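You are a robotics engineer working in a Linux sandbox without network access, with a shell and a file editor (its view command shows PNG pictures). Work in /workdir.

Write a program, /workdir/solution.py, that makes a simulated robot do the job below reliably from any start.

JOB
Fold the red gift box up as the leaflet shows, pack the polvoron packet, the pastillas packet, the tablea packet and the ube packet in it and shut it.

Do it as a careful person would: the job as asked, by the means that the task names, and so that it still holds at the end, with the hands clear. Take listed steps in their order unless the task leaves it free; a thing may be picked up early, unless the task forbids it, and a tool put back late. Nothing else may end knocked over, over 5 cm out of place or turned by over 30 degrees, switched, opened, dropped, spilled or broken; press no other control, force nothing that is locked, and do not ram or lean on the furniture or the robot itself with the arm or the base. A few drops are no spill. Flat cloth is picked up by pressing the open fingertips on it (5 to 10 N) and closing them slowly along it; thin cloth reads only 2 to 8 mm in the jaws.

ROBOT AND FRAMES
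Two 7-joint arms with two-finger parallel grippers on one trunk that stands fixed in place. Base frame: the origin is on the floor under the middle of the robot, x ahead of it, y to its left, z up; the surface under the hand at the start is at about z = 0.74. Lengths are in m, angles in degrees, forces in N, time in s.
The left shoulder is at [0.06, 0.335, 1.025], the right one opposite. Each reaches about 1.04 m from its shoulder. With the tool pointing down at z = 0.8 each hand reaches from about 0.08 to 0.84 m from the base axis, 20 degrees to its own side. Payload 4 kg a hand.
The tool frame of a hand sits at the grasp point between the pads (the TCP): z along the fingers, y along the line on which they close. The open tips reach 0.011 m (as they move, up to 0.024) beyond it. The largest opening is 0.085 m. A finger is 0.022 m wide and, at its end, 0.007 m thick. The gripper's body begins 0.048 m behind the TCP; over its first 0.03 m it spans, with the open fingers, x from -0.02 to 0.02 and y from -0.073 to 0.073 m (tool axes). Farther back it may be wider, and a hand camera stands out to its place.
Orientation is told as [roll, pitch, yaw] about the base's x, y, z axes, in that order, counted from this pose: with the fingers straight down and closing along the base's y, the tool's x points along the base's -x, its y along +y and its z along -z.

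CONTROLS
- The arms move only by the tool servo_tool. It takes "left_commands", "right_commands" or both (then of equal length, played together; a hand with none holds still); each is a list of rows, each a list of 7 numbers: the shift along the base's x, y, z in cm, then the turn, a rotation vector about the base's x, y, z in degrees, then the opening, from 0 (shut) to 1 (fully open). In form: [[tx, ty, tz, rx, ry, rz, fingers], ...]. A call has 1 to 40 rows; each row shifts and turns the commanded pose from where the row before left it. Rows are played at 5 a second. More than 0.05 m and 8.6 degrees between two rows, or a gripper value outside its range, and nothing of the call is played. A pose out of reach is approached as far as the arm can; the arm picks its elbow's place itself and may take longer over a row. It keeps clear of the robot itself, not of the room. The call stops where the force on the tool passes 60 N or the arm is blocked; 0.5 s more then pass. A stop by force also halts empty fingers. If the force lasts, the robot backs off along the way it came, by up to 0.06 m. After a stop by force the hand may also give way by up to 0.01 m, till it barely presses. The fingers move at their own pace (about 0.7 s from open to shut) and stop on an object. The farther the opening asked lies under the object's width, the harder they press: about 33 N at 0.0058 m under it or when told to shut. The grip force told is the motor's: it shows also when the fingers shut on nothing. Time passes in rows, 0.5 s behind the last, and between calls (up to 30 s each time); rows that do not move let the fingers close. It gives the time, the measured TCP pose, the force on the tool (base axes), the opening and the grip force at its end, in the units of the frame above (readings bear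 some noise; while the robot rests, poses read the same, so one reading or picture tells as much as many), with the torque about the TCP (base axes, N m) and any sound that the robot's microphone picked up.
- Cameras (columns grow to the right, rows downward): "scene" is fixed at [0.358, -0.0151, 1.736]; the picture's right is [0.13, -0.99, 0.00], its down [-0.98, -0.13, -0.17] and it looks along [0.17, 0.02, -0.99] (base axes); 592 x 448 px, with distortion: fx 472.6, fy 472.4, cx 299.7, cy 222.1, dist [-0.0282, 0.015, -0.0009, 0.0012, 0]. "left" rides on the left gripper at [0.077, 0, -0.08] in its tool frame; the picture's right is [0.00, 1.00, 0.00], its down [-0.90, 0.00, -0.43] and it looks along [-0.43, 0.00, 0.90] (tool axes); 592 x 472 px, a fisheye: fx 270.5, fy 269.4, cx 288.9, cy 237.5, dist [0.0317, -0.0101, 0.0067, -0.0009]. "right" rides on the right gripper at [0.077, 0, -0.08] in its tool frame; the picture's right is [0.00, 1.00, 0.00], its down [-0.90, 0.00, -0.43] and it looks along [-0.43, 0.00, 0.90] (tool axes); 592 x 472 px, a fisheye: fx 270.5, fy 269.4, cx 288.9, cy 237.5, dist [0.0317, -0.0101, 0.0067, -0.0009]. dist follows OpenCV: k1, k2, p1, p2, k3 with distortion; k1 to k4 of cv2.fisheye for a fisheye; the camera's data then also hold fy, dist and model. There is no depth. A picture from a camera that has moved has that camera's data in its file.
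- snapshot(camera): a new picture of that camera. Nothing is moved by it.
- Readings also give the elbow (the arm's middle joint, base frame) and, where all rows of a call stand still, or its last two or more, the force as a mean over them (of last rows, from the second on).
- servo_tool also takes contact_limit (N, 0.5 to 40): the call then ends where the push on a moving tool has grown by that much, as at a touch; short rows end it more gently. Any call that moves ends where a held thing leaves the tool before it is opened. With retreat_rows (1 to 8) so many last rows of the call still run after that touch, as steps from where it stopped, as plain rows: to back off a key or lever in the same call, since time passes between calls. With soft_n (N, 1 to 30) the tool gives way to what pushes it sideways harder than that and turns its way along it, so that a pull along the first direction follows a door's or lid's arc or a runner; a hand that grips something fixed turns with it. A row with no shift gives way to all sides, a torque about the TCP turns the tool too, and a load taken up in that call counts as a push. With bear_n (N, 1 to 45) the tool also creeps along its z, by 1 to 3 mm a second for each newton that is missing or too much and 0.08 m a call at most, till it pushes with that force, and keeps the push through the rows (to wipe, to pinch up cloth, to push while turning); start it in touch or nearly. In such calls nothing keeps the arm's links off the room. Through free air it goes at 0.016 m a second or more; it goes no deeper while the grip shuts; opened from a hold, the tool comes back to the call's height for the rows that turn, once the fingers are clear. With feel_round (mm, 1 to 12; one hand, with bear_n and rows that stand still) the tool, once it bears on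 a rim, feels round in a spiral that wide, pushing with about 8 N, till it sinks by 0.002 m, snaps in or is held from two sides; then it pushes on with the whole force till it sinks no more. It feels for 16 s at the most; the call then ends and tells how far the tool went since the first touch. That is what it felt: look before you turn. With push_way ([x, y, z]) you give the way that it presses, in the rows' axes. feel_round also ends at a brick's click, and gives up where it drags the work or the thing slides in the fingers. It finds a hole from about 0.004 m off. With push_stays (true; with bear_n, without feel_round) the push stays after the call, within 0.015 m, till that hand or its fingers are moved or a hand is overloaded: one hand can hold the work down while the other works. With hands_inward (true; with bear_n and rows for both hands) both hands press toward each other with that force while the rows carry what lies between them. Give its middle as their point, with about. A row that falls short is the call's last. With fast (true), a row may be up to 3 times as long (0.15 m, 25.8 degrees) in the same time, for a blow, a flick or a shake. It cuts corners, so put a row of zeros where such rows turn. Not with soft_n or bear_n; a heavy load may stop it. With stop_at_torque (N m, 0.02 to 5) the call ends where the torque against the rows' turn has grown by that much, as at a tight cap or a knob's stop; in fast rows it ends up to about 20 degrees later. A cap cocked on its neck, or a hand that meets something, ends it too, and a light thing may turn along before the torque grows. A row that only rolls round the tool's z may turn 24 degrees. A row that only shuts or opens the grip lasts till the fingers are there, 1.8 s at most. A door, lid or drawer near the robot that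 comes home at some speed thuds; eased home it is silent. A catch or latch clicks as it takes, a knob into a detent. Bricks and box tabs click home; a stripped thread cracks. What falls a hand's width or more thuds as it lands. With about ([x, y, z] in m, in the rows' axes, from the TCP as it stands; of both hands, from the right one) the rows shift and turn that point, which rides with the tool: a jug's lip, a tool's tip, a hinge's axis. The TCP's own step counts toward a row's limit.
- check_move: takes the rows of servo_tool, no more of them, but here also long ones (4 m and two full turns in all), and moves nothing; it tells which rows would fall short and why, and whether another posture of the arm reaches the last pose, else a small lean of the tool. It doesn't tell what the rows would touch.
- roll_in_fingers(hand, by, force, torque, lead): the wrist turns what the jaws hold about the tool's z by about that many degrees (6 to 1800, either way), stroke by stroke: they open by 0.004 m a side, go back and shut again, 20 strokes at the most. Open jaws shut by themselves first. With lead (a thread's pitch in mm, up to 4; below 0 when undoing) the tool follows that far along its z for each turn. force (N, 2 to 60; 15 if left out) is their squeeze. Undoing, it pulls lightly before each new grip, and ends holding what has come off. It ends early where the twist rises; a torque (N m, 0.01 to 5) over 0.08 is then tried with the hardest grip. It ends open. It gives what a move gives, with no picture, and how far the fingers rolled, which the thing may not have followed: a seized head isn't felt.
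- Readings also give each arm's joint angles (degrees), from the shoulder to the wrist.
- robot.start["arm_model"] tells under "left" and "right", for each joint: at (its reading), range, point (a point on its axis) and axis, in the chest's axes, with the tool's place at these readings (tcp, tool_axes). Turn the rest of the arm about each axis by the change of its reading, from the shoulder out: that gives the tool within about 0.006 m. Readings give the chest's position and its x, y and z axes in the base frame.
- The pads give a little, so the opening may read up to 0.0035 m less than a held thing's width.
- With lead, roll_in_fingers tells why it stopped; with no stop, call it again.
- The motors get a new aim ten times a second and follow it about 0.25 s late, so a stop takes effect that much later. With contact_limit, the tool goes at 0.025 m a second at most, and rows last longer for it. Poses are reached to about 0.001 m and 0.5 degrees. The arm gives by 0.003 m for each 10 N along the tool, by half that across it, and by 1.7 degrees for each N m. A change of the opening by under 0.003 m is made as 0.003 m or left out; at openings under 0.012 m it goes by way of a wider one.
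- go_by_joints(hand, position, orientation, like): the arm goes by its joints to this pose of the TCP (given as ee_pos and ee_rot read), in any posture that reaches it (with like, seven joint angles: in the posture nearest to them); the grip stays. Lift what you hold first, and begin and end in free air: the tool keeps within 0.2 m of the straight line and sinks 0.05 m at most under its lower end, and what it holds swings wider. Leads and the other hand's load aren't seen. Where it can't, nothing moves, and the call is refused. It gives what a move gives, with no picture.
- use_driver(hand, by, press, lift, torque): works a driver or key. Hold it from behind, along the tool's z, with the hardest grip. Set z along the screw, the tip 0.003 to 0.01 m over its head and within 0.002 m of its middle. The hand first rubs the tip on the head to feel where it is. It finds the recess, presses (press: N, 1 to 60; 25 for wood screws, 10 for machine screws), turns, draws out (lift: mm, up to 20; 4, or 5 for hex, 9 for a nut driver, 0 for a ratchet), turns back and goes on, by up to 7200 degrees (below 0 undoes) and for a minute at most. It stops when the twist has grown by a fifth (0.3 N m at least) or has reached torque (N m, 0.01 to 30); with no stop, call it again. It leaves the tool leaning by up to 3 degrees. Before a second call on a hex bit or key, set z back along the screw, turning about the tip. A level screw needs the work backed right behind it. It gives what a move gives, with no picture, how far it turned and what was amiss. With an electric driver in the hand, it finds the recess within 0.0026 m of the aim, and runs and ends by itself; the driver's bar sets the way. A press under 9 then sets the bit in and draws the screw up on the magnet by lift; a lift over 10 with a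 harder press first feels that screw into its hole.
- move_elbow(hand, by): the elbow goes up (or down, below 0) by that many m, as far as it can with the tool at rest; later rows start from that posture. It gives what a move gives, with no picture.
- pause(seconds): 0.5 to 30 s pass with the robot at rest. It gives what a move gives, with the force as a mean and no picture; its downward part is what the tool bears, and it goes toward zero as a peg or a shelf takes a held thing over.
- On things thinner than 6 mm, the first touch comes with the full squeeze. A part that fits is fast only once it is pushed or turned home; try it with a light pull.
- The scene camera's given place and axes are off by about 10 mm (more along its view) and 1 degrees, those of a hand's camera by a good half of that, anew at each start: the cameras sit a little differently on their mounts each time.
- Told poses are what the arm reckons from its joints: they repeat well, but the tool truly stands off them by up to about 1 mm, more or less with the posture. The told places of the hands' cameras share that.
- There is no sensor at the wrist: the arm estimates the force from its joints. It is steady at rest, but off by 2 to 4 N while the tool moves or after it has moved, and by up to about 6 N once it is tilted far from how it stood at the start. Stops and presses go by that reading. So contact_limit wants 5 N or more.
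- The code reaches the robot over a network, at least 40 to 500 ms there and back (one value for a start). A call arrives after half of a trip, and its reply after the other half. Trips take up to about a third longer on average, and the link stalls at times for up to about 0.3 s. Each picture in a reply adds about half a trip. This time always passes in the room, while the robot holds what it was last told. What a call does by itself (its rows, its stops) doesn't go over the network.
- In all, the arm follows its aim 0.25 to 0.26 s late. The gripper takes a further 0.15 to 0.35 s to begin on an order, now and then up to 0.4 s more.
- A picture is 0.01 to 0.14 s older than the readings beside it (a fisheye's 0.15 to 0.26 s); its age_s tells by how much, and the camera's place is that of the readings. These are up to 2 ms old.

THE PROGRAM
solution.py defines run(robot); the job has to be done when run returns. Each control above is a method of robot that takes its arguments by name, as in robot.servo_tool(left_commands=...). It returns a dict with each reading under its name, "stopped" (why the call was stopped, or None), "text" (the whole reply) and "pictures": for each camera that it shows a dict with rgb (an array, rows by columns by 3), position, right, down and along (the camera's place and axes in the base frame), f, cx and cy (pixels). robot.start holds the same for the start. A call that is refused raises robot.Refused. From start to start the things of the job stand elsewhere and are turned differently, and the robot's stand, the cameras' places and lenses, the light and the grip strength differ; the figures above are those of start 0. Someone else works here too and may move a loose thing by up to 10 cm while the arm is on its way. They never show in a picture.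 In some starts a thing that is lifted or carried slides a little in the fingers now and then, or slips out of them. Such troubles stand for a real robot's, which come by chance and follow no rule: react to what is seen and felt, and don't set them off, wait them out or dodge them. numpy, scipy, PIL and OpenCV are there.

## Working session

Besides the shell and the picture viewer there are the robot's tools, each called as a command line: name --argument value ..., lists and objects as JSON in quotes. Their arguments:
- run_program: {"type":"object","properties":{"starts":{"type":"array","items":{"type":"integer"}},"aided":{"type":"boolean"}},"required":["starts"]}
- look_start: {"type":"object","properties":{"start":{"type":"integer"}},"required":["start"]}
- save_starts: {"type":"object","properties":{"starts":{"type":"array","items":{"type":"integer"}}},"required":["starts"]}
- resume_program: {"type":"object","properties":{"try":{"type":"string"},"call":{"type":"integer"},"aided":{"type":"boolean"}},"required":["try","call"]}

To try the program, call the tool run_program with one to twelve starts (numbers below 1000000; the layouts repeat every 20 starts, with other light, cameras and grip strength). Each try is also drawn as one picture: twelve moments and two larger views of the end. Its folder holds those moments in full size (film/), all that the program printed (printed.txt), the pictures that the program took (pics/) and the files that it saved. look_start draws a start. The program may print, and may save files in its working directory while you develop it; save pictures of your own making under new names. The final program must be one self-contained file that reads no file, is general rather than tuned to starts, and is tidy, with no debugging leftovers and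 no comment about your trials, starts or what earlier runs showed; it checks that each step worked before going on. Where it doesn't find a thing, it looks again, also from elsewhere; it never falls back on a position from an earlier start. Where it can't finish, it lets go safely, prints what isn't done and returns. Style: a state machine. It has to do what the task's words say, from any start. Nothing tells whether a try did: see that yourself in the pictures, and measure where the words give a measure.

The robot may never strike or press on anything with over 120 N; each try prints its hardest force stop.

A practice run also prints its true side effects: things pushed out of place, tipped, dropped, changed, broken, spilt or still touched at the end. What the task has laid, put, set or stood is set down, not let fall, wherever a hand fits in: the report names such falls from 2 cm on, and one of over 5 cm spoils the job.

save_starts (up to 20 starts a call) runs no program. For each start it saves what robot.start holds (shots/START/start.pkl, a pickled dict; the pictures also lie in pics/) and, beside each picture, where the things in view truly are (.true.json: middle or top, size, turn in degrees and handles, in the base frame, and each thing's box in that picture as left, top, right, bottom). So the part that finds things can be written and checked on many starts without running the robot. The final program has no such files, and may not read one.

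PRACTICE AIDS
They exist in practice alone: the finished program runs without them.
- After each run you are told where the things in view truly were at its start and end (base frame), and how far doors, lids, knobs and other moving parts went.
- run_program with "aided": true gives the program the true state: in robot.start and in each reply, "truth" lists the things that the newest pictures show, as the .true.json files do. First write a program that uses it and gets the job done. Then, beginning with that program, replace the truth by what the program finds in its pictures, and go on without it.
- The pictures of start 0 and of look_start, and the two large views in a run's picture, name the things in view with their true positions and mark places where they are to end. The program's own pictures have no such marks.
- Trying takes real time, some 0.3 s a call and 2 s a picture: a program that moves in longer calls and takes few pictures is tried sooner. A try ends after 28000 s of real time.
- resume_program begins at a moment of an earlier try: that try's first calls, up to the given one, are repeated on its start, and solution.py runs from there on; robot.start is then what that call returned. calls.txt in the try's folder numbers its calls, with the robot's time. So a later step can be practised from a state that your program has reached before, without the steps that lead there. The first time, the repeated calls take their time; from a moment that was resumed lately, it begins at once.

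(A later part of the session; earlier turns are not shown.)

```bash
cd /workdir; cat src/4_steps.py
```

```text
# --------------------------------------------------------------------------------- steps
# A crease keeps a good half of the angle that it has been bent by, so every panel is bent
# well past the angle at which it is to stay. Steps begin and end with the hands near PARK.

PARK = tips_at((200, 0, 170), upright(-90, 40), OPEN)
FRONT_CREASE = np.array([0, -59, CARD / 2])


def on_panel(angles, name, u, v, above=0):
    """Place of the blank's point (u, v) and axes of its panel, with the creases at `angles`."""
    axes, shift = panel_frames(angles)[name]
    return shift + axes @ (u, v, above), axes


def under_front(angle, radius):
    """Shut fingertips on the outer face of the front wall, `radius` from its crease."""
    point = on_panel({"front": angle}, "front", 25, -59 - radius, -CARD / 2)[0]
    return tips_at(point, upright(0, np.interp(angle, (44, 100), (0, 28)), (0.3, -1, 0)), 0, (-11, 0, 0))


BASE_FROM_BEHIND = tips_at((10, 10, CARD), upright(0, 28, V), OPEN, foremost=-UP)


def reach_for_front(hands):
    hands.go(hold=[BASE_FROM_BEHIND.shifted(-20, 0, 80)], work=[under_front(0, 71).shifted(0, 0, 80)], free=True)


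def peel_front(hands):
    """Push on the front edge and raise it by friction, so that it stays a little off the table."""
    for _ in range(3):
        hands.go(work=[under_front(0, 71).shifted(0, 0, 10)], free=True)
        hands.go(work=[under_front(0, 69).shifted(0, 0, -1.5)], step=5)
        hands.go(work=[under_front(0, 49).shifted(0, 0, -1.5)], step=3)
        hands.go(work=[under_front(angle, 49).shifted(0, 0, 5 * sin(angle)) for angle in range(1, 31)])
        raised = hands.is_held_back("work", V, 5)
        hands.go(work=[under_front(28, 72), under_front(12, 73), under_front(0, 72)], step=8)
        if raised:
            return
    raise Setback("the front edge slips off the fingertip")


def fold_front(hands):
    """Hold the base down, peel the front edge up with a fingertip and push the wall over."""
    hands.press("hold", BASE_FROM_BEHIND, 30, sideways=(0, 4))
    peel_front(hands)
    hands.go(work=[under_front(0, 53)], step=4)
    hands.go(work=[under_front(angle, np.interp(angle, (4, 44), (53, 48)))
                   for angle in (*range(4, 45, 4), *range(50, 137, 6))])
    hands.go(work=[under_front(angle, 50) for angle in range(124, 50, -12)]
             + [under_front(50, 56), under_front(50, 56).shifted(0, -10, 70)])
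    hands.go(hold=[BASE_FROM_BEHIND.shifted(0, 0, 15), BASE_FROM_BEHIND.shifted(-30, 0, 110)])


def front_grip(angle, lean):
    """Pinch on the front wall, left of its thumb notch."""
    return tips_at((-32, -59, 28), upright(90, lean, -U)).turned(FRONT_CREASE, U, 90 - angle)


def above_front(angle, lean):
    return front_grip(angle, lean).shifted(0, (angle - 90) / 2, 55).opened(50)


def take_front(hands, angle, lean):
    grip = front_grip(angle, lean)
    hands.go(hold=[above_front(angle, lean).shifted(-20, 0, 30), above_front(angle, lean)], free=True)
    hands.go(hold=[grip.opened(50)], step=12)
    hands.go(hold=[grip.opened(10), grip, grip, grip])
    hands.expect_grip("hold", 1.5, 7, "the front wall")


def leave_front(hands, angle, lean):
    grip = front_grip(angle, lean).opened(50)
    hands.go(hold=[grip, grip, grip, above_front(angle, lean), above_front(angle, lean).shifted(-20, 0, 30)])


def slide_box(hands, box, goal):
    """Take the box by its front wall and slide it to another place on the table."""
    take_front(hands, box["front"], 0)
    hands.face(goal, hands.side)
    hands.go(hold=[front_grip(box["front"], 0)], step=10, turn=3)
    leave_front(hands, box["front"], 0)


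def rolled(pose, share):
    """A pose that rides with the blank while its work side is tipped up."""
    return pose.turned(np.array([-120, 0, 0]), V, -14 * share).shifted(0, 0, 5 * share)


def back_ear_grip(wall, ear=None):
    """Pinch on the back ear; bending the ear keeps the hand clear of the table and the lid."""
    ear = np.interp(wall, (15, 60, 110, 165), (36, 15, -5, -42)) if ear is None else ear
    point, axes = on_panel({"back": wall, "right back ear": ear}, "right back ear", 108, 96)
    return tips_at(point, standing(axes @ (cos(25), sin(25), 0), axes[:, 1]))


BASE_OVER_FRONT = tips_at((-10, -25, CARD), upright(0, 25, -V), OPEN, foremost=-UP)


def fold_back(hands, box):
    """Tip the blank to get hold of a back ear, then hold the base down and swing the wall over."""
    front = box["front"] - 4
    grip, ear = front_grip(front, 0), rolled(back_ear_grip(0, 18), 1)
    take_front(hands, box["front"], 0)
    hands.go(hold=[rolled(grip, share) for share in (0, 0.3, 0.6, 1)])
    hands.go(work=[ear.backed(70).shifted(0, 0, 30).opened(55), ear.backed(60).opened(55)], free=True)
    hands.go(work=[ear.opened(55)], step=15)
    hands.go(work=[ear.opened(10), ear, ear, ear])
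    hands.expect_grip("work", 1.5, 7, "the back ear")
    shares = (0.75, 0.5, 0.25, 0)
    hands.go(hold=[rolled(grip, share) for share in shares],
             work=[rolled(back_ear_grip(14 * (1 - share), 36 - 18 * share), share) for share in shares])
    leave_front(hands, front, 0)
    hands.go(hold=[BASE_OVER_FRONT.shifted(0, -15, 100), BASE_OVER_FRONT.shifted(0, 0, 65)])
    hands.press("hold", BASE_OVER_FRONT, 32)
    hands.go(work=[back_ear_grip(angle) for angle in range(20, 141, 5)])
    for top in (144, 148, 152):
        hands.go(work=[back_ear_grip(top)])
        if np.linalg.norm(hands.force("work")) > 20:
            break
    hands.go(work=[back_ear_grip(angle) for angle in np.linspace(top - 7, 86, 9)])
    ear = back_ear_grip(86).opened(50)
    hands.go(work=[ear, ear, ear, ear.backed(70)])
    hands.go(hold=[BASE_OVER_FRONT.shifted(0, 0, 15), BASE_OVER_FRONT.shifted(0, -15, 100)])


def behind_ear(wall, wall_angle, angle, gap=0):
    """Shut fingertips on the outer face of an ear."""
    name = f"right {wall} ear"
    point, axes = on_panel({wall: wall_angle, name: angle}, name, 130, 79 if wall == "back" else -89, -CARD / 2 - gap)
    angles, u, v = {"back": ((20, 90, 170), (0.7, 0.4, 0.2), (0.05, -0.1, -0.35)),
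                    "front": ((0, 90, 170), (0.25, 0.3, 0.25), (-0.2, 0, 0.2))}[wall]
    direction = (np.interp(angle, angles, u), np.interp(angle, angles, v), 1)
    return tips_at(point, standing(direction, -V), foremost=axes[:, 2])


def fold_ear(hands, wall, wall_angle):
    """Push an ear in as far as it goes, so that it stays about square to its wall."""
    first = -18 if wall == "back" else -5
    start = behind_ear(wall, wall_angle, first, 12)
    near = start.shifted(60, 0, 25) if wall == "back" else start.shifted(20, -10, 60)
    hands.go(work=[near.shifted(30, 0, 60), near], free=True)
    hands.go(work=[start], step=25)
    hands.go(work=[behind_ear(wall, wall_angle, angle) for angle in np.linspace(first, 166, 18)])
    end = behind_ear(wall, wall_angle, 75, 5)
    hands.go(work=[behind_ear(wall, wall_angle, angle) for angle in np.linspace(154, 75, 7)] + [end, end.backed(70)])


def hold_front_upright(hands, box):
    take_front(hands, box["front"], 18)
    hands.go(hold=[front_grip(angle, 18) for angle in np.linspace(box["front"], 90, 5)])


def fold_ears(hands, box, walls=("back", "front")):
    hold_front_upright(hands, box)
    for wall in walls:
        fold_ear(hands, wall, box["back"] if wall == "back" else 90)
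    hands.go(hold=[front_grip(angle, 18) for angle in np.linspace(90, box["front"], 5)])
    leave_front(hands, box["front"], 18)


def ears_grip(share, u=-90):
    """Pinch on the tips of both ears; lowering it (share 1) draws the back wall upright."""
    return tips_at((u, 17 - 13 * share, 33 - 22 * share), upright(180, 40 - 25 * share, -V), CARD / 2)


def take_ears(hands, box):
    """Hold the front and back walls upright by their ears on the hold side."""
    hands.face(box, -hands.side)
    hold_front_upright(hands, box)
    wide, grip = ears_grip(0, -94).mirrored().opened(40), ears_grip(0, -91).mirrored()
    hands.go(work=[wide.shifted(20, 0, 90), wide.shifted(0, 0, 60)], step=25, free=True)
    hands.go(work=[wide], step=20)
    hands.go(work=[grip.opened(12), grip, grip, grip])
    hands.expect_grip("work", 1.5, 9, "the pair of ears")
    hands.go(work=[ears_grip(share).mirrored() for share in (0.25, 0.5, 0.75, 1)], step=4)
    low = ears_grip(1).shifted(0, 0, -3.5)
    low = low.shifted(0, 0, hands.force_down("work", low.mirrored(), 42) + 2.5)
    hands.go(work=[low.mirrored()], step=4)
    leave_front(hands, 90, 18)
    hands.face(box, -hands.side)
    return low


WALL_GRIP = tips_at((-89.8, -12, 40), upright(0, 8, -V), 10).opened(0)


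def take_wall(hands):
    """Pinch the finished side wall on the hold side."""
    hands.go(hold=[WALL_GRIP.shifted(-30, -15, 100).opened(40), WALL_GRIP.backed(50).opened(40)], free=True)
    hands.go(hold=[WALL_GRIP.opened(40)], step=15)
    hands.go(hold=[WALL_GRIP.opened(14), WALL_GRIP, WALL_GRIP, WALL_GRIP])
    hands.expect_grip("hold", 6, 15, "the side wall")
    return WALL_GRIP


def let_go(hands, grip):
    grip = grip.opened(40)
    hands.go(hold=[grip, grip, grip, grip.shifted(0, -5, 40), grip.shifted(-20, -15, 90)])


def inner_finger(u, z, opening, lean):
    return finger_at((u, 0, z), upright(0, lean), opening, -U)


# u, z, opening and lean that lift the side flap, curl it over the ears and take it astride.
SIDE_UP = [(186, 55, 0, 42), (160, 84, 35, 35), (128, 100, 65, 28), (92, 104, 75, 22)]
SIDE_OVER = [(66, 96, 75, 15), (54, 75, 72, 12), (49, 58, 55, 8)]
SIDE_DOWN = [(53, 42, 42, 3), (61, 24, 31, 0), (62, 7, 30, 0)]


def fold_side(hands, grip):
    """Roll a side flap over the ears, squeeze it and press its tabs into the base's slots."""
    def tipped(angle):
        return grip.turned(np.array([-93, 0, 0]), V, -angle).shifted(0, 0, angle / 3)

    hands.go(hold=[tipped(angle) for angle in (3, 6, 9, 11)])
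    hands.go(work=[inner_finger(245, 110, 0, 42)], free=True)
    hands.go(work=[inner_finger(240, 36, 0, 42), inner_finger(203, 27, 0, 42)], step=12)
    hands.go(hold=[tipped(angle) for angle in (9, 6, 3, 0)])
    for keys, step in ((SIDE_UP, 8), (SIDE_OVER, 6), (SIDE_DOWN, 5)):
        hands.go(work=[inner_finger(*key) for key in keys], step=step)
    for opening, z in ((24, 8), (20, 9), (16, 9), (12, 8), (8, 7)):
        hands.go(work=[inner_finger(91.5 - opening, z, opening, 0)] * 3)
    squeeze = inner_finger(81.3, 7, 10, 0)
    hands.go(work=[squeeze.opened(0)] * 3)
    rim = tips_at((89, 0, 66), upright())
    hands.go(work=[squeeze.opened(36)] * 3 + [tips_at((90, 0, 85), upright(), 36)] + [rim.shifted(0, 0, 24)] * 3,
             free=True)
    hands.go(work=[rim.shifted(0, 0, 6)])
    hands.go(work=[rim.shifted(0, 0, -9)], step=3)
    hands.go(work=[rim.shifted(0, 0, 10), rim.shifted(10, -10, 60)])
    let_go(hands, grip)


def tuck_grip(box, angle):
    point, axes = on_panel({**box, "tuck": angle}, "tuck", 54, 264)
    return tips_at(point, standing(axes @ (cos(28), sin(28), 0), axes[:, 1]))


def crease_tuck(hands, box):
    """Pinch the tuck flap from the side and bend it forward."""
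    grip = tuck_grip(box, box["tuck"])
    hands.go(work=[grip.backed(100).opened(45), grip.backed(60).opened(45)], free=True)
    hands.go(work=[grip.opened(45)], step=20)
    hands.go(work=[grip.opened(10), grip, grip, grip])
    hands.expect_grip("work", 1.5, 7, "the tuck flap")
    hands.go(work=[tuck_grip(box, angle) for angle in (*np.linspace(box["tuck"], 119, 18), *np.linspace(112, 60, 8))])
    grip = tuck_grip(box, 60).opened(40)
    hands.go(work=[grip, grip, grip, grip.backed(70)])


def at_wing(box, u, above, opening, swing):
    point, axes = on_panel(box, "lid", u, 160, above)
    direction = axes @ (cos(swing) * cos(15), sin(15), -sin(swing) * cos(15))
    return finger_at(point, standing(direction, axes[:, 1]), opening, axes[:, 2])


# u, height over the lid, opening and swing of the finger that sweeps a wing onto the lid.
WING_SWEEP = [(116, -20, 32, 22), (114, -4, 32, 22), (111, 14, 32, 20), (101, 27, 32, 15), (85, 33, 32, 8),
              (68, 33, 32, 2), (54, 32, 32, 0), (48, 22, 21, 0), (47, 10, 8, 0)]


def crease_wing(hands, box):
    """Sweep a wing in and squeeze it flat on the lid; it springs back to a right angle."""
    start = at_wing(box, 150, -22, 32, 22)
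    hands.go(work=[start.shifted(60, 0, 40), start], free=True)
    hands.go(work=[at_wing(box, *key) for key in WING_SWEEP + WING_SWEEP[-1:] * 3], step=6)
    back_out = [WING_SWEEP[i] for i in (7, 6, 6, 5, 4)] + [(150, 33, 32, 8)]
    hands.go(work=[at_wing(box, *key) for key in back_out], step=10)


RIM_PRESS = tips_at((-88, 0, 66), upright(90, 88, -U), 60, foremost=-UP)
LID_U = -20


def behind_lid(lid, down, lean, opening):
    """The rear fingertip on the lid, `down` from the tuck flap's crease."""
    point = on_panel({"back": 90, "lid": lid}, "lid", LID_U, 236.6 - down, -CARD / 2)[0]
    return finger_at(point, upright(-90, lean, V), opening, V, depth=0)


def astride(lid, tuck, down, out):
    """One fingertip on the lid and one on the tuck flap, so far from the crease between them."""
    angles = {"back": 90, "lid": lid, "tuck": tuck}
    rear = on_panel(angles, "lid", LID_U, 236.6 - down, -CARD / 2)[0]
    front = on_panel(angles, "tuck", LID_U, 236.6 + out, -CARD / 2)[0]
    span = front - rear
    return tips_at((rear + front) / 2, upright(-90, np.degrees(np.arctan2(span[2], -span[1])), V),
                   np.linalg.norm(span))


TUCK_IN = [(46, 59, 20, 40), (47, 70, 24, 40), (50, 82, 28, 40), (53, 94, 33, 39), (56, 104, 38, 38),
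           (58, 112, 42, 37), (62, 114, 44, 35), (66, 113, 46, 32), (70, 110, 48, 29), (74, 106, 50, 25),
           (78, 101, 50, 20)]


def shut_lid(hands, box):
    """Bring the lid down while the front finger steers the tuck flap in behind the front wall."""
    hands.go(hold=[RIM_PRESS.backed(60).shifted(0, 0, 55)])
    hands.press("hold", RIM_PRESS, 20, give=0.6)
    first = min(box["back"] + box["lid"] - 90, 46)
    start, *pushes = [behind_lid(lid, np.interp(lid, (-19, 0), (15, 20)), np.interp(lid, (-19, 46), (10, 25)), OPEN)
                      for lid in np.linspace(first, 46, 8)]
    start = start.shifted(0, 12, 0)
    hands.go(work=[start.shifted(150, -20, 100), start.shifted(0, 0, 80)], free=True)
    hands.go(work=[start], step=15)
    hands.go(work=pushes, step=10)
    hands.go(work=[pushes[-1].opened(opening) for opening in (70, 58, 58)])
    for key in TUCK_IN:
        hands.go(work=[astride(*key)] * 2, step=5)
    hands.go(work=[behind_lid(79, 50, -5, 60)] + [behind_lid(lid, 50, 0, 80) for lid in (80, 85, 90, 95)], step=4)
    hands.go(work=[behind_lid(95, 50, 0, 80).shifted(0, 0, up) for up in (12, 80)], step=10)
    hands.go(hold=[RIM_PRESS.shifted(0, 0, 15), RIM_PRESS.backed(50).shifted(0, 0, 50)])
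```

```bash
cd /workdir; cat src/6_job.py
```

```text
# ------------------------------------------------------------------------- state machine

HIGH = tips_at((220, -20, 300), upright(-90, 30), OPEN)
SURVEY = [PARK,
          tips_at((170, 60, 180), upright(-35), OPEN),
          tips_at((170, 40, 210), upright(-90), OPEN),
          tips_at((170, -10, 170), upright(-170, 15), OPEN)]
OTHER_LOOKOUTS = [tips_at((230, 40, 260), upright(-90, 25), OPEN), tips_at((190, -60, 240), upright(-60, 20), OPEN)]
PACKET_LOOKOUTS = [tips_at((260, -10, 220), upright(-90), OPEN), tips_at((300, -70, 200), upright(-40), OPEN),
                   tips_at((90, -40, 200), upright(-90, 15), OPEN), tips_at((250, 30, 300), upright(-130), OPEN)]
LEVEL_WITH_LID = tips_at((190, 0, 55), upright(-90, 70), OPEN)
CLEAR_OF_LID = 235
MAX_TRIES = 4


class Stuck(Exception):
    """The job cannot be finished."""


def square(box):
    """A frame at the box's place that faces the robot however the box is turned."""
    return {**box, "yaw": 0}


class Job:
    """Each state judges the last look, does one thing if it must, and names the next state."""

    def __init__(self, robot):
        self.robot = robot
        self.hands = Hands(robot)
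        self.box = {**dict.fromkeys([*PANELS, *MOUNT], 0), "x": 450, "y": 0, "z": TABLE_HEIGHT, "yaw": 0}
        self.clearance = None
        self.tries = Counter()
        self.latched, self.packed, self.views = [], [], []
        self.state = "survey"

    def run(self):
        while self.state != "done":
            try:
                self.state = getattr(self, self.state)()
            except Setback as setback:
                print(f"{self.state}: {setback}")
                self.recover()

    def attempt(self, what):
        self.tries[what] += 1
        if self.tries[what] > MAX_TRIES:
            raise Stuck(f"could not {what}")

    # ---- looking

    def view(self, hand):
        return View(hand, self.robot.snapshot(camera=hand)["pictures"][hand])

    def views_from(self, pose):
        self.go_to(pose)
        return [self.view(hand) for hand in HANDS]

    def go_to(self, pose):
        """Take the hands to a lookout, one on each side of the box."""
        hands = self.hands
        hands.face(square(self.box), 1)
        self.unwind([role for role in ROLES if hands.wrist_flipped(role)])
        with suppress(Setback):
            hands.go(hold=[pose.mirrored()] * 3, work=[pose] * 3, free=True)

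    def unwind(self, roles):
        for role in roles:
            self.hands.unwind(role, HIGH if role == "work" else HIGH.mirrored())

    def loose_creases(self):
        creases = ["lid", "tuck", "left wing", "right wing"]
        if not self.latched:
            creases = ["front", "back"] + creases
        for side in HANDS:
            if side not in self.latched:
                creases += [f"{side} {part}" for part in ("wall", "lining", "front ear", "back ear")]
        return creases

    def look(self, *also, **expected):
        """Measure the box's place and creases, from other lookouts too if the fit is poor."""
        guess = {**self.box, **expected}
        views = [view for lookout in also for view in self.views_from(lookout)]
        for lookout in (PARK, *OTHER_LOOKOUTS):
            views += self.views_from(lookout)
            fit, wrong = fit_box(views, guess, self.loose_creases())
            if wrong < 0.12:
                self.box, self.views = fit, views
                return
        raise Stuck("the box is not to be made out")

    def locate(self, name):
        """Find a packet in the last look, or else from other lookouts."""
        for views in chain([self.views], map(self.views_from, PACKET_LOOKOUTS)):
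            packet = find_packet(views, self.box, name)
            if packet:
                return packet
        raise Stuck(f"the {name} packet is not to be found")

    def recover(self):
        self.let_go()
        self.look()

    def let_go(self):
        """Loosen both hands and draw them back."""
        hands = self.hands
        hands.settle(*HANDS)
        for role in ROLES:
            loose = hands.aim(role).opened(min(OPEN, hands.width(role) + 25))
            try:
                hands.go(**{role: [loose] * 4 + [loose.backed(30).shifted(0, 0, 10), loose.backed(70).shifted(0, 0, 50)]},
                         step=12, free=True)
            except Setback:
                hands.settle(*HANDS)

    # ---- making room to reach

    def reaches(self, steps, box, side):
        for step in steps:
            rehearsal = Rehearsal(self.hands)
            rehearsal.face(box, side)
            step(rehearsal, box)
            if not rehearsal.in_reach():
                return False
        return True

    def arrange(self, steps, wishes):
        """Find a place (x, y, yaw) and a side from which the steps are in reach; slide the box there."""
        options = [(free_place(self.clearance, self.box, {"x": x, "y": y, "yaw": yaw}), side)
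                   for x, y, yaw, side in wishes]
        goal, side = next((option for option in options if self.reaches(steps, *option)), options[0])
        near = np.hypot(goal["x"] - self.box["x"], goal["y"] - self.box["y"]) < 25 and abs(goal["yaw"] - self.box["yaw"]) < 4
        if not (near and self.reaches(steps, self.box, side)):
            self.slide(goal)
        self.hands.face(self.box, side)

    def slide(self, goal):
        def step(hands, box):
            slide_box(hands, box, goal)

        step(self.hands_for([step]), self.box)
        self.box = goal
        self.look()

    def hands_for(self, steps):
        """The hands, in the roles in which they reach these steps where the box is."""
        sides = (1, -1) if self.box["y"] < 0 else (-1, 1)
        self.hands.face(self.box, next((side for side in sides if self.reaches(steps, self.box, side)), sides[0]))
        return self.hands

    # ---- states

    def survey(self):
        """Find the flat blank, and from several views of it how the cameras really sit."""
        self.attempt("find the flat box")
        self.hands.face(square(self.box), 1)
        self.unwind(ROLES)
        found = find_blank(self.views_from(OTHER_LOOKOUTS[1 - self.tries["find the flat box"] % 2]), self.box)
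        if found is None:
            return "survey"
        self.box = found
        views = [view for pose in SURVEY[::-1] for view in self.views_from(pose)]
        silhouettes = [view.box for view in views]
        fit = search(box_shape, silhouettes, found, {"x": 16, "y": 16, "yaw": 6})
        for _ in range(2):
            fit = refine(box_shape, silhouettes, fit, {"x": 30, "y": 30, "z": 0.5, "yaw": 10, **MOUNT})[0]
        if max(mismatch(box_shape, [silhouette], fit) for silhouette in silhouettes) > 0.08:
            return "survey"
        self.box, self.clearance = fit, map_clearance(views, fit)
        return "front"

    def front(self):
        if self.box["front"] > 52:
            return "back"
        self.attempt("fold the front wall")
        hands = self.hands_for([lambda hands, box: (reach_for_front(hands), fold_front(hands))])
        reach_for_front(hands)
        seen = fit_box([self.view(hand) for hand in HANDS], self.box, [])[0]
        if np.hypot(seen["x"] - self.box["x"], seen["y"] - self.box["y"]) > 5 or abs(seen["yaw"] - self.box["yaw"]) > 2:
            self.box = seen
            raise Setback("the box has been moved")
        fold_front(hands)
        self.look(front=66)
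        return "front"

    def back(self):
        if self.box["back"] > 55:
            return "ears"
        self.attempt("fold the back wall")
        first = 1 if self.box["y"] < 0 else -1
        self.arrange([fold_back], [(450, y * side, yaw * side, side) for side in (first, -first)
                                   for y, yaw in ((-30, 0), (-90, 0), (-30, -10), (-30, 12))])
        fold_back(self.hands, self.box)
        self.look(back=77, lid=-19)
        return "back"

    def ears(self):
        out = {side: [wall for wall in ("back", "front") if self.box[f"{side} {wall} ear"] < 60] for side in HANDS}
        sides = sorted((side for side in HANDS if out[side]), key=lambda side: SIDE_SIGN[side] * self.box["y"])
        if not sides:
            return "sides"
        side = sides[0]
        self.attempt(f"fold the {side} ears")
        self.arrange([fold_ears], [(x, 0, 0, SIDE_SIGN[side]) for x in (490, 515, 540)])
        fold_ears(self.hands, self.box, out[side])
        self.look(**{f"{side} {wall} ear": 82 for wall in out[side]})
        return "ears"

    def sides(self):
        sides = sorted((side for side in HANDS if side not in self.latched), key=lambda side: SIDE_SIGN[side] * self.box["y"])
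        if not sides:
            return "pack"
        side = sides[0]
        self.attempt(f"lock the {side} side")

        def step(hands, box):
            fold_side(hands, take_wall(hands) if self.latched else take_ears(hands, box))

        self.arrange([step], [(x, 0, 0, SIDE_SIGN[side]) for x in (490, 515, 540)])
        step(self.hands, self.box)
        locked = {"front": 90, "back": 90, **{f"{side} {part}": 90 for part in ("wall", "rim", "lining", "front ear", "back ear")}}
        self.look(**locked)
        if self.box[f"{side} wall"] > 80:
            self.box.update(locked)
            self.latched.append(side)
        return "sides"

    def pack(self):
        name = next((name for name in PACKETS if name not in self.packed), None)
        if name is None:
            return "flaps"
        hands, box, packet = self.hands, self.box, self.locate(name)
        u, v, _ = place_in(box, packet)
        if abs(u) < 80 and abs(v) < 55:
            self.packed.append(name)
            return "pack"
        self.attempt(f"pack the {name} packet")
        side = 1 if u > 0 else -1
        if v > 20 and abs(u) < CLEAR_OF_LID:
            self.slide({**box, "y": box["y"] + side * (CLEAR_OF_LID + 15 - abs(u))})
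            return "pack"

        def rehearse(lean):
            def step(hands, box):
                grip = packet_grip(hands, box, packet, lean)
                hover(hands, grip)
                pick_up(hands, packet, grip)
                stow(hands, name, packet, grip, lean)
            return self.reaches([step], box, side)

        self.go_to(PARK)
        lean = next(filter(rehearse, (0, -20, 12)), 0)
        hands.face(box, side)
        hover(hands, packet_grip(hands, box, packet, lean).shifted(0, -70 * (1 - self.tries[f"pack the {name} packet"] % 2), 0))
        packet = find_packet([self.view(hands.hand("work"))], box, name)
        if packet is None or np.linalg.norm(place_in(box, packet)[:2] - (u, v)) > 25:
            raise Setback(f"the {name} packet is not where it was")
        grip = packet_grip(hands, box, packet, lean)
        pick_up(hands, packet, grip)
        stow(hands, name, packet, grip, lean)
        self.look()
        return "pack"

    def flaps(self):
        sides = [side for side in HANDS[::-1] if self.box[f"{side} wing"] < 72]
        tuck = self.box["tuck"] < 40
        if not sides and not tuck:
            return "shut"
        side = sides[0] if sides else "right"
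        self.attempt(f"crease the flaps from the {side}")

        def step(hands, box):
            grip = take_wall(hands)
            if tuck:
                crease_tuck(hands, box)
            if sides:
                crease_wing(hands, box)
            let_go(hands, grip)

        self.arrange([step], [(x, 0, 0, SIDE_SIGN[side]) for x in (475, 455, 495)])
        step(self.hands, self.box)
        self.look(**{"tuck": 59, f"{side} wing": 90})
        return "flaps"

    def shut(self):
        if self.box["lid"] > 85:
            return "done"
        self.attempt("shut the lid")
        if self.box["lid"] < 0:
            self.arrange([shut_lid], [(475, 0, 0, 1), (440, 0, 0, 1), (440, 0, 0, -1)])
        shut_lid(self.hands_for([shut_lid]), self.box)
        self.go_to(PARK)
        self.look(LEVEL_WITH_LID, lid=91, tuck=89)
        return "shut"


def run(robot):
    job = Job(robot)
    try:
        job.run()
    except (Stuck, robot.Refused) as trouble:
        job.let_go()
        print(f"Not finished: {trouble}; stopped at the step '{job.state}'.")
    else:
        print("The box is folded, packed and shut.")
```

```bash
cd /workdir; cat src/2_vision.py src/5_packets.py
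```

```text
# -------------------------------------------------------------------------------- vision

MOUNT_SPREAD = {"x": 6, "y": 6, "z": 6, "rx": 0.7, "ry": 0.7, "rz": 0.7}
MOUNT = {f"{hand} camera {axis}": spread for hand in HANDS for axis, spread in MOUNT_SPREAD.items()}
FINE = 2


# Pale and deep shades of each thing, as (redness, blueness).
SHADES = {"table": [(-0.08, -0.05), (-0.15, -0.08)],
          "card": [(0.24, -0.05), (0.4, -0.06), (0.55, -0.06)],
          "polvoron": [(0.01, -0.14), (0.02, -0.35)],
          "pastillas": [(0.02, 0.01), (0.12, 0.03), (0.22, 0.04)],
          "tablea": [(0.1, -0.11), (0.25, -0.23)],
          "ube": [(0.07, 0.13), (0.2, 0.3)]}


class View:
    """A hand camera's picture. `state` holds what is known of the box and the camera mounts."""

    def __init__(self, hand, picture):
        self.hand = hand
        self.picture = picture
        self.position = 1000 * np.array(picture["position"])
        self.axes = np.array([picture["right"], picture["down"], picture["along"]]).T
        rgb = cv2.GaussianBlur(picture["rgb"].astype(np.float32), (0, 0), 0.8)
        red, green, blue = cv2.split(rgb)
        redness, blueness = (red - green) / (red + green + 20), (blue - green) / (blue + green + 20)
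        gaps = [np.min([np.hypot(redness - r, blueness - b) for r, b in shades], axis=0) for shades in SHADES.values()]
        nearest = np.argmin(gaps, axis=0)
        self.dark = (rgb.max(axis=2) < 100) & (np.ptp(rgb, axis=2) < 14)
        self.colours = {name: (nearest == index) & ~self.dark for index, name in enumerate(SHADES)}
        self.box = self.find_card((red - green - 7) / (red + green + 10))

    def find_card(self, redness):
        """The red card; small red patches and dark places tell nothing about it."""
        fine = cv2.resize(redness, None, fx=FINE, fy=FINE, interpolation=cv2.INTER_CUBIC)
        red = cv2.morphologyEx((fine > 0.1).astype(np.uint8), cv2.MORPH_OPEN, np.ones((3, 3)))
        patches = cv2.findContours(red, cv2.RETR_EXTERNAL, cv2.CHAIN_APPROX_NONE)[0]
        areas = [cv2.contourArea(patch) for patch in patches]
        card = np.zeros_like(red)
        cv2.drawContours(card, [p for p, area in zip(patches, areas) if area > max(areas) / 4], -1, 1, -1)
        return Silhouette(self, card, self.dark | (redness > 0.1))

    def patches(self, colour):
        """A mask for each patch of a colour that lies on the table or in the box, its print filled in."""
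        mask = cv2.morphologyEx(self.colours[colour].astype(np.uint8), cv2.MORPH_OPEN, np.ones((3, 3)))
        mask = cv2.morphologyEx(mask, cv2.MORPH_CLOSE, np.ones((5, 5)))
        table = self.colours["table"]
        for outline in cv2.findContours(mask, cv2.RETR_EXTERNAL, cv2.CHAIN_APPROX_SIMPLE)[0]:
            if cv2.contourArea(outline) > 250:
                patch = cv2.fillConvexPoly(np.zeros_like(mask), cv2.convexHull(outline), 1)
                ring = cv2.dilate(patch, np.ones((17, 17))) > cv2.dilate(patch, np.ones((7, 7)))
                if (table | self.box.inside)[ring].mean() > 0.6:
                    yield cv2.dilate(patch, np.ones((3, 3))) & ~table | patch

    def project(self, points, state):
        mount = np.array([state[f"{self.hand} camera {axis}"] for axis in MOUNT_SPREAD])
        local = ((points - self.position) @ self.axes - mount[:3]) @ cv2.Rodrigues(np.radians(mount[3:]))[0]
        radius = np.hypot(local[..., 0], local[..., 1]) + 1e-9
        angle = np.minimum(np.arctan2(radius, local[..., 2]), 1.6)
        lens = self.picture
        scale = angle * np.polyval([*lens["dist"][::-1], 1], angle ** 2) / radius
        return local[..., :2] * scale[..., None] * (lens["f"], lens["fy"]) + (lens["cx"], lens["cy"])

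    def sample(self, image, points, state):
        """Values of an image of this view at points in the room; 0 where they are out of it."""
        pixels = self.project(points, state)
        return ndimage.map_coordinates(image.astype(np.float32), [pixels[..., 1], pixels[..., 0]], order=1)


class Silhouette:
    """Where a view shows a thing, where it surely does not, and how far the outline is."""

    def __init__(self, view, fine_mask, unknown):
        self.view = view
        self.inside = fine_mask[::FINE, ::FINE] > 0
        self.outside = ~self.inside & ~unknown
        inward, outward = (cv2.distanceTransform(m, cv2.DIST_L2, 5) for m in (fine_mask, 1 - fine_mask))
        self.distance = cv2.GaussianBlur(np.where(fine_mask, 0.5 - inward, outward - 0.5), (0, 0), 1) / FINE
        hidden = ndimage.binary_opening(~self.inside & unknown, iterations=2)
        self.trusted = ~ndimage.binary_dilation(hidden, iterations=4, border_value=1)

    def draw(self, faces, state):
        """Mask of a shape's faces in this view, and the pixels of their points."""
        mask = np.zeros(self.inside.shape, np.uint8)
        pixels = self.view.project(np.vstack(faces), state)
        for face in np.split(np.round(pixels * 16).astype(np.int32), np.cumsum([len(f) for f in faces])[:-1]):
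            cv2.fillPoly(mask, [face], 1, shift=4)
        return mask, pixels

    def outline_points(self, faces, state):
        """Indices of the shape's points that lie on its outline and are in plain view."""
        mask, pixels = self.draw(faces, state)
        mask = cv2.morphologyEx(mask, cv2.MORPH_CLOSE, np.ones((5, 5)))
        depth = cv2.GaussianBlur(mask.astype(np.float32), (0, 0), 1.5)
        depth, trusted = (ndimage.map_coordinates(image, pixels.T[::-1], order=1)
                          for image in (depth, self.trusted.astype(np.float32)))
        return np.flatnonzero((depth < 0.76) & (trusted > 0.9))

    def offsets(self, points, state):
        """Signed distances, in pixels, of points from the outline seen."""
        pixels = (self.view.project(points, state) + 0.5) * FINE - 0.5
        return ndimage.map_coordinates(self.distance, pixels.T[::-1], order=1, mode="nearest")


def mismatch(shape, silhouettes, state):
    """Area in which a shape and its pictures disagree, as a share of the area seen."""
    faces = shape(state, rough=True)
    wrong = seen = 0
    for silhouette in silhouettes:
        drawn = silhouette.draw(faces, state)[0] > 0
        wrong += np.count_nonzero(drawn & silhouette.outside) + np.count_nonzero(silhouette.inside & ~drawn)
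        seen += np.count_nonzero(silhouette.inside)
    return wrong / seen if seen else np.inf


def search(shape, silhouettes, state, steps):
    """Rough fit: vary the values named in `steps`, in ever smaller steps, to lessen the mismatch."""
    least = mismatch(shape, silhouettes, state)
    for scale in (1, 0.5, 0.25, 0.125):
        for _ in range(8):
            before = least
            for name, step in steps.items():
                for sign in (1, -1):
                    trial = {**state, name: state[name] + sign * step * scale}
                    wrong = mismatch(shape, silhouettes, trial)
                    if wrong < least - 3e-4:
                        state, least = trial, wrong
                        break
            if least == before:
                break
    return state


def refine(shape, silhouettes, state, spreads):
    """Fine fit of the outline; `spreads` names the values to fit and how far off they may be.

    Returns the new state and the median distance, in pixels, that is left.
    """
    names = list(spreads)
    first = np.array([state[name] for name in names], float)
    stiffness = np.diag([4 / spread ** 2 for spread in spreads.values()])
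    values = first.copy()
    left = np.zeros(0)

    def offsets(trial, chosen):
        trial = {**state, **dict(zip(names, trial))}
        points = np.vstack(shape(trial))
        return np.concatenate([s.offsets(points[which], trial) for s, which in zip(silhouettes, chosen)])

    for tolerance in (8, 8, 5, 5, 3, 3, 2, 1.5, 1.2, 1, 1, 1):
        current = {**state, **dict(zip(names, values))}
        chosen = [s.outline_points(shape(current), current) for s in silhouettes]
        left = offsets(values, chosen)
        slopes = np.array([offsets(values + step, chosen) - offsets(values - step, chosen)
                           for step in 0.2 * np.eye(len(names))]) / 0.4
        weighted = slopes / (1 + (left / tolerance) ** 2) ** 2
        values -= np.linalg.solve(weighted @ slopes.T + stiffness, weighted @ left + stiffness @ (values - first))
    return {**state, **dict(zip(names, values))}, np.median(np.abs(left)) if len(left) > 15 else np.inf


def card_faces(spacing, layers):
    outlines = {name: along_outline(panel.outline, spacing) for name, panel in PANELS.items()}
    return [(name, np.column_stack([outline, np.full(len(outline), layer)]))
            for name, outline in outlines.items() for layer in layers]


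ROUGH_FACES = card_faces(40, [0])
FINE_FACES = card_faces(7, [CARD / 2, -CARD / 4])


def box_shape(state, rough=False):
    """The faces of the box's panels, in the base frame."""
    axes, origin = box_frame(state)
    frames = panel_frames(state)
    return [face @ (axes @ frames[name][0]).T + (axes @ frames[name][1] + origin)
            for name, face in (ROUGH_FACES if rough else FINE_FACES)]


def fit_box(views, state, creases):
    """The box's place and the angles of these creases, and how badly that suits the views."""
    silhouettes = [view.box for view in views]
    place = {"x": 16, "y": 16, "yaw": 6}
    state = search(box_shape, silhouettes, state, place)
    for name in creases:
        trials = [{**state, name: angle} for angle in (state[name], *range(-15, 95, 15))]
        state = min(trials, key=lambda trial: mismatch(box_shape, silhouettes, trial) + 0.002 * (trial[name] != state[name]))
    state = search(box_shape, silhouettes, state, {**place, **dict.fromkeys(creases, 12)})
    state = refine(box_shape, silhouettes, state, {**place, **dict.fromkeys(creases, 6)})[0]
    return state, mismatch(box_shape, silhouettes, state)


GRID_STEP = 5
GRID_CORNER = np.array([100, -750])
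GRID = np.stack(np.meshgrid(np.arange(190), np.arange(300), indexing="ij"), -1) * GRID_STEP + GRID_CORNER


def seen_from_above(views, images, state, height=0):
    """For each cell of a grid over the table, in how many of the views' images it is set."""
    cells = np.dstack([GRID, np.full(GRID.shape[:2], state["z"] + height)])
    return sum(view.sample(image, cells, state) for view, image in zip(views, images))


def find_blank(views, state):
    """Rough place of the flat blank, or None if it is not in the views."""
    red = seen_from_above(views, [view.box.inside for view in views], state) > 0.5
    if red.sum() * GRID_STEP ** 2 < 50000:
        return None
    middle = np.median(GRID[red], axis=0)
    silhouettes = [view.box for view in views]
    guesses = [{**state, "x": middle[0] - 50 * cos(yaw), "y": middle[1] - 50 * sin(yaw), "yaw": yaw}
               for yaw in range(-180, 180, 15)]
    guesses.sort(key=lambda guess: mismatch(box_shape, silhouettes, guess))
    fits = [search(box_shape, silhouettes, guess, {"x": 24, "y": 24, "yaw": 8}) for guess in guesses[:3]]
    best = min(fits, key=lambda fit: mismatch(box_shape, silhouettes, fit))
    return best if mismatch(box_shape, silhouettes, best) < 0.25 else None


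def map_clearance(views, state):
    """For each cell of the grid, how far it is from whatever stands round the flat blank."""
    free = seen_from_above(views, [view.colours["table"] | view.box.inside for view in views], state) > 0.7
    free = ~ndimage.binary_opening(~free, iterations=1, border_value=1)
    return GRID_STEP * (ndimage.distance_transform_edt(free) - ndimage.distance_transform_edt(~free))


def free_place(clearance, box, wish):
    """The place nearest to the one wished for to which the box can slide without touching anything."""
    axes, origin = box_frame(box)
    outline = (np.vstack(box_shape(box))[::5] - origin) @ axes
    steps = np.arange(-160, 161, 10)
    shifts = np.stack(np.meshgrid(steps, steps), -1).reshape(-1, 1, 2)
    room = []
    for share in np.linspace(0, 1, 9):
        turned = outline @ rot(UP, box["yaw"] + share * (wish["yaw"] - box["yaw"]) - 90).T
        cells = ((origin + turned)[:, :2] + share * shifts - GRID_CORNER) / GRID_STEP
        room.append(ndimage.map_coordinates(clearance, cells.transpose(2, 0, 1), order=1, mode="nearest"))
    intrusion = np.max(np.minimum(room[0], 14) - np.array(room), axis=(0, 2)).clip(0)
    places = origin[:2] + shifts[:, 0]
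    x, y = places[np.argmin(np.linalg.norm(places - (wish["x"], wish["y"]), axis=1) + 12 * intrusion)]
    return {**box, "x": x, "y": y, "yaw": wish["yaw"]}


# Length, width and height of each packet, in the order in which they are packed.
PACKETS = {"polvoron": (62, 40, 22), "pastillas": (60, 36, 20), "tablea": (52, 36, 24), "ube": (64, 32, 18)}
CUBE_FACES = [np.insert(along_outline(rectangle(-0.5, 0.5, -0.5, 0.5), 0.13), axis, level, axis=1) + UP / 2
              for axis in range(3) for level in (-0.5, 0.5)]


def packet_shape(state, rough=False):
    """The faces of a packet, in the base frame; its length lies along the u of its own frame."""
    axes, origin = box_frame(state)
    return [(face[::8] if rough else face) * state["size"] @ axes.T + origin for face in CUBE_FACES]


def find_packet(views, box, name):
    """Place, turn and size as it lies of a packet near the box, or None if no view shows it well."""
    length, width, height = PACKETS[name]
    cells = np.dstack([GRID, np.full(GRID.shape[:2], box["z"] + 0.7 * height)])
    best, least = None, 0.25
    for view in views:
        for patch in view.patches(name):
            footprint = GRID[view.sample(patch, cells, box) > 0.5]
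            if not 0.4 < len(footprint) * GRID_STEP ** 2 / (length * width) < 2.6:
                continue
            x, y = footprint.mean(axis=0)
            if abs(x - box["x"]) > 330 or abs(y - box["y"]) > 600:
                continue
            seen = [Silhouette(view, cv2.resize(patch, None, fx=FINE, fy=FINE), view.dark)]
            for size, doubt in (((length, width, height), 0), ((length, height, width), 0.05)):
                fit = min(({**box, "x": x, "y": y, "yaw": yaw, "size": size} for yaw in range(-90, 90, 15)),
                          key=lambda guess: mismatch(packet_shape, seen, guess))
                fit = search(packet_shape, seen, fit, {"x": 4, "y": 4, "yaw": 8})
                fit = refine(packet_shape, seen, fit, {"x": 4, "y": 4, "yaw": 8})[0]
                wrong = mismatch(packet_shape, seen, fit) + doubt
                if wrong < least:
                    best, least = fit, wrong
    return best


# The packets go in side by side. The gripper's knuckles keep it away from the walls, so the
# first two are let down in the middle, lying across, and are then pushed to the back; the
# other two go lengthwise in front of them. Each has its u, the hand's yaw and its last v.
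BERTHS = {"polvoron": (-35, -90, 34), "pastillas": (35, -90, 36), "tablea": (-27, 0, -15), "ube": (27, 0, -16)}
GRIP_HEIGHT = 9


def place_in(box, packet):
    axes, origin = box_frame(box)
    return (box_frame(packet)[1] - origin) @ axes


def holding(packet, place, yaw, lean):
    """Pinch across a packet whose underside has its middle at a place."""
    axes = upright(yaw, lean, rot(UP, yaw) @ V)
    return tips_at(place + UP * GRIP_HEIGHT, axes, packet["size"][1]).opened(0)


def packet_grip(hands, box, packet, lean):
    """Pinch on a packet where it lies, with the camera on the side towards the box."""
    turn = (packet["yaw"] - box["yaw"] + 90) % 180 - 90
    return holding(packet, place_in(box, packet) * (hands.side, 1, 1), hands.side * turn - 90, lean)


def hover(hands, grip):
    """Go round the lid to a place from which the camera sees what a pinch is to take."""
    above = grip.shifted(0, 0, 90).opened(OPEN)
    beside = above.shifted(0, min(0, -above.tcp[1]), 30)
    hands.go(work=[beside, above, above, above], free=True)


def pick_up(hands, packet, grip):
    width = packet["size"][1]
    hands.go(work=[grip.shifted(0, 0, 35).opened(width + 24)], free=True)
    if hands.go(work=[grip.opened(width + 24)], touch=8):
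        raise Setback("a finger came down on something")
    hands.go(work=[grip.opened(width + 8), grip, grip, grip])
    hands.expect_grip("work", width - 5, width + 3, "the packet")


def stow(hands, name, packet, grip, lean):
    """Carry a packet round the lid and over the side wall, and set it down on the floor."""
    u, yaw, v = BERTHS[name]
    u, width = u * hands.side, packet["size"][1]
    first_v = 0 if v > 0 else v - 4

    def at(*place):
        return holding(packet, np.array(place, float), yaw, lean)

    outside = grip.tcp[0]
    way = [grip.shifted(0, 0, 75)]
    if outside > 170:
        way = [grip.shifted(0, 0, 32), grip.shifted(0, -10 - grip.tcp[1], 32), at(170, -10, 32), at(145, -10, 75)]
    hands.go(work=way + [at(u, first_v, 75)], step=25, free=True)
    hands.expect_grip("work", width - 5, width + 3, "the packet")
    stopped = hands.go(work=[at(u, first_v, CARD + 3), at(u, min(v, 0), CARD + 2), at(u, min(v, 0), CARD - 1)], touch=8)
    height = hands.aim("work").tcp[2] - at(0, 0, CARD).tcp[2]
    if stopped and height > 35:
        hands.go(work=[at(u, first_v, 75), *way[::-1], grip], step=25)
        raise Setback("the way into the box is blocked")
    loose = hands.aim("work").opened(width + 7)
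    hands.go(work=[loose] * 4 + [loose.shifted(0, 0, 30)], step=15)
    if v > 0 and height < 8:
        push_back(hands, u, -width / 2, v - width / 2)
    hands.go(work=[hands.aim("work").shifted(0, 0, 90)])


def push_back(hands, u, start, end):
    """Push a packet whose front face is at v = `start` along the floor with the fingers' sides."""
    def behind(v, z):
        return tips_at((u, v - 11, z), upright(), 20)

    hands.go(work=[behind(start - 4, 60), behind(start - 4, 32)], free=True)
    if hands.go(work=[behind(start - 4, CARD + 6)], touch=8):
        raise Setback("a finger came down on something")
    hands.go(work=[behind(end, CARD + 6), behind(end, CARD + 6), behind(end - 5, CARD + 6)], step=6)
```

```bash
cd /workdir; cat dev/mk.py dev/wrap.py dev/sum.sh; ls dev; ls runs | tail -20
```

```text
import sys, glob, pickle, zlib, base64, py_compile, os
os.chdir('/workdir')
src = ''.join(open(f).read() for f in sorted(glob.glob('src/[1-9]_*.py')))
a = [x for x in sys.argv[1:] if '=' not in x]; o = dict(x.split('=') for x in sys.argv[1:] if '=' in x)
if a[:1] != ['final']:
    st, n = None, 0
    if a:
        n = int(a[1]); st = base64.b64encode(zlib.compress(pickle.load(open(glob.glob('runs/%s*/state.pkl' % a[0])[0], 'rb'))[n]))
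    src += '\nSTATE = %r\nCALL = %d\nSTOP = %r\nGOTO = %r\n' % (st, n, o.get('stop'), o.get('state')) + open('dev/wrap.py').read()
    if 'extra' in o: src += open(o['extra']).read()
open('solution.py', 'w').write(src); py_compile.compile('solution.py', doraise=True)

# ======================= development only
import pickle, sys, traceback, time
_log = open('log.txt', 'w')
def L(*a): print(*a, file=_log, flush=True)
def _short(n): return {'front': 'F', 'back': 'B', 'lid': 'Lid', 'tuck': 'T'}.get(n) or n[0].upper() + {'wall': 'W', 'rim': 'R', 'lining': 'I', 'wing': 'Wg', 'front ear': 'FE', 'back ear': 'BE'}[n.split(' ', 1)[1]]
def _name(t):
    n = t['name'][13:]
    for a, b in (('front wall', 'front'), ('back wall', 'back'), ('tuck flap', 'tuck'), ('outer wall', 'wall'), ('wall top', 'rim'), ('inner wall', 'lining'), ('lid wing', 'wing')): n = n.replace(a, b)
    return n
class Spy:
    def __init__(s, robot): s.r = robot; s.n = CALL; s.start = robot.start; s.Refused = robot.Refused; s.T = {}; s.ang = {}; s.job = None; s.pics = []; s.saved = {}
    def __getattr__(s, k):
        f = getattr(s.r, k)
        def call(**kw):
            try: r = f(**kw)
            except s.Refused as e: s.n += 1; L(s.n, 'REFUSED', k, e); raise
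            s.n += 1
            for t in r.get('truth') or []: s.T[t['name']] = t
            fr = [f for f in traceback.extract_stack()[:-1] if f.name not in ('go', 'run', '<genexpr>', '<lambda>', '<listcomp>', 'call', 'step')][-1]
            if k == 'check_move': L(s.n, 'check', r['text'][:110])
            elif k == 'snapshot':
                p = r['pictures'][kw['camera']]; s.pics.append((s.n, kw['camera'], {**p, 'rgb': cv2.imencode('.png', p['rgb'])[1]}, dict(s.T)))
            else:
                note = ' // '.join(l for l in r['text'].split('\n') if not l.startswith(('time_s', 'left_', 'right_', 'chest', 'left joints allow', 'right joints allow')))
                H = s.job.hands; info = ''
                for h in HANDS:
                    if h + '_commands' in kw or kw.get('hand') == h:
                        info += ' %s(%.0f %.0f %.0f) F(%.0f %.0f %.0f) w%.0f' % (h[0].upper(), *((np.array(r[h + '_ee_pos']) * 1000 - H.origin) @ H.axes), *(np.array(r[h + '_wrist_force']) @ H.axes), r[h + '_grip_width'] * 1000) + ' j%s' % ','.join('%.0f' % a for a in r[h + '_joint angles'][3:])
                    elif np.linalg.norm(r[h + '_wrist_force']) > 9: info += ' [%s F(%.0f %.0f %.0f)]' % (h[0], *(np.array(r[h + '_wrist_force']) @ H.axes))
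                    if fr.name in ('take_ears', 'force_down') and h + '_commands' in kw: info += ' g%.0f' % r[h + '_gripper_force']
                ch = []
                for t in r.get('truth') or []:
                    if 'now' in t and t['name'].startswith('red'):
                        n = _short(_name(t))
                        if abs(t['now'] - s.ang.get(n, 0)) > 1.4: ch.append('%s %.0f' % (n, t['now'])); s.ang[n] = t['now']
                    if t['name'].endswith('packet'):
                        d = (np.array(t['centre']) * 1000 - H.origin) @ H.axes; n = t['name'][:3]; c = np.array([*t['centre'], t['yaw'] / 1000, t['tilt'] / 1000]) * 1000
                        if n in s.ang and np.abs(c - s.ang[n]).max() > 1.5 or n not in s.ang:
                            if n in s.ang: ch.append('%s(%.0f %.0f %.0f y%.0f t%.0f)' % (n, *d, t['yaw'], t['tilt']))
                            s.ang[n] = c
                    if t['name'] == 'red gift box':
                        d = (np.array(t['centre']) * 1000 - H.origin) @ H.axes
                        dy = (t['yaw'] - np.degrees(np.arctan2(H.axes[1, 1], H.axes[0, 1])) + 180) % 180 - 90; dy = (dy + 180) % 180 - 90
                        info += ' box(%.0f %.0f %.0f)%s' % (d[0], d[1], (t['yaw'] + 90 - np.degrees(np.arctan2(H.axes[1, 1], H.axes[0, 1])) + 90) % 180 - 90, ' tilt%s' % t['tilt'] if t['tilt'] else '')
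                L(s.n, '%s:%d' % (fr.name, fr.lineno), info, ' '.join(sorted(ch)), note[:200])
            return r
        return call
def _report(job, tag):
    s = job.robot; b = job.box; t = s.T.get('red gift box'); o = ''
    if t: o = 'err(%.1f %.1f %.1f)' % (b['x'] - t['centre'][0] * 1000, b['y'] - t['centre'][1] * 1000, (b['yaw'] - 90 - t['yaw'] + 90) % 180 - 90)
    A = {_name(t): t['now'] for t in s.T.values() if 'now' in t and t['name'].startswith('red')}
    L('==', s.n, tag, '(%.0f %.0f %.1f)' % (b['x'], b['y'], b['yaw']), o, ' '.join('%s %.0f%s' % (_short(n), b[n], '/%.0f' % A[n] if n in A else '') for n in PANELS if n != 'base' and (abs(b[n]) > 4 or abs(A.get(n, 0)) > 4) and not (b[n] == 90 and abs(A.get(n, 90) - 90) < 6)))
_fit_box = fit_box
def fit_box(*a):
    r = _fit_box(*a); L('fit wrong %.3f' % r[1]); return r
_find_packet = find_packet
def find_packet(views, box, name):
    f = _find_packet(views, box, name); t = SPY.T.get(name + ' packet')
    L('find', name, f and '(%.0f %.0f %.0f) uv(%.0f %.0f) %s' % (f['x'], f['y'], f['yaw'], *place_in(box, f)[:2], f['size']), 'err(%.1f %.1f %.0f)' % (f['x'] - t['centre'][0] * 1000, f['y'] - t['centre'][1] * 1000, (f['yaw'] - t['yaw']) % 180 - 90) if f and t else '')
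    return f
def _wrap_state(name):
    f = getattr(Job, name)
    def g(job):
        s = job.robot; keep = {k: v for k, v in job.__dict__.items() if k not in ('robot', 'hands', 'views')}
        s.saved[s.n] = pickle.dumps((keep, {k: {h: tuple(p) for h, p in v.items()} if k == 'aims' else v for k, v in job.hands.__dict__.items() if k not in ('robot', 'reading')}))
        _report(job, name)
        if name == STOP: raise Stuck('dev stop')
        try: return f(job)
        except Setback as e: L('== SETBACK', e); raise
    setattr(Job, name, g)
for _n in ('survey', 'front', 'back', 'ears', 'sides', 'pack', 'flaps', 'shut'): _wrap_state(_n)
_init = Job.__init__
def _new_init(job, robot):
    _init(job, robot); robot.job = job
    if STATE:
        import zlib, base64
        a, b = pickle.loads(zlib.decompress(base64.b64decode(STATE))); job.__dict__.update(a); b['aims'] = {h: Pose(*p) for h, p in b['aims'].items()}; job.hands.__dict__.update(b)
        job.state = GOTO or job.state
Job.__init__ = _new_init
_run = run
def run(robot):
    global SPY
    s = SPY = Spy(robot)
    try: _run(s)
    finally:
        _report(s.job, 'end'); L('mount', np.round([s.job.box[k] for k in MOUNT], 2), 'z %.1f' % s.job.box['z'])
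        pickle.dump(s.saved, open('state.pkl', 'wb')); pickle.dump(s.pics, open('pics.pkl', 'wb'))
#!/bin/bash
# usage: sum.sh RUNNUMBER...   compact summary
for r in "$@"; do for d in /workdir/runs/${r}*; do echo "#### $d: $(tail -1 $d/printed.txt)"; python3 - $d <<'P'
import sys,re
L=open(sys.argv[1]+'/log.txt').read().split('\n'); seq=[]; errs=[]
for l in L:
    m=re.match(r'== (\d+) (\w+) \((.*?)\) (?:err\((.*?)\))?',l)
    if m:
        if not seq or not seq[-1].startswith(m[1]+':'): seq.append(m[1]+':'+m[2])
        else: seq[-1]=m[1]+':'+m[2]
        if m[4]: errs.append(max(abs(float(x)) for x in m[4].split()[:2]))
    elif l.startswith('== SETBACK'): seq.append('!!'+l[11:60]+'!!')
    elif 'REFUSED' in l: seq.append('!!'+l[:100])
    elif 'heard' in l: seq.append('<%s %s>'%(l.split()[0],l.split('heard:')[1].split('//')[0].strip()))
    elif l.startswith('fit wrong') and float(l.split()[2])>0.09: seq.append('(fit %s)'%l.split()[2])
print(' '.join(seq)); print('max err %.1f'%max(errs or [0]), 'maxF', max([max(abs(int(x)) for x in m.split()) for l in L for m in re.findall(r' F\((.*?)\)',l)] or [0]), [l for l in L if l.startswith('== ')][-1][:150])
P
done; done
a.png
b.png
cam.py
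e1.py
e2.py
geo.py
lib0.py
lib1.py
m.py
main.py
mk.py
mk.sh
off.py
scenes0.png
scenes12.png
scenes18.png
scenes6.png
showmap.py
steps.py
sum.sh
t.py
t1.py
t2.py
t3.py
t4.py
t5.py
t6.py
t7.py
t8.py
wrap.py
x.py
045_start0
045_start2
045_start3
046_start2
047_start2
048_start2
049_start0
049_start2
049_start3
050_start2
051_start2
052_start2
052_start4
052_start5
052_start6
053_start2
053_start3
053_start4
053_start5
054_start4
```

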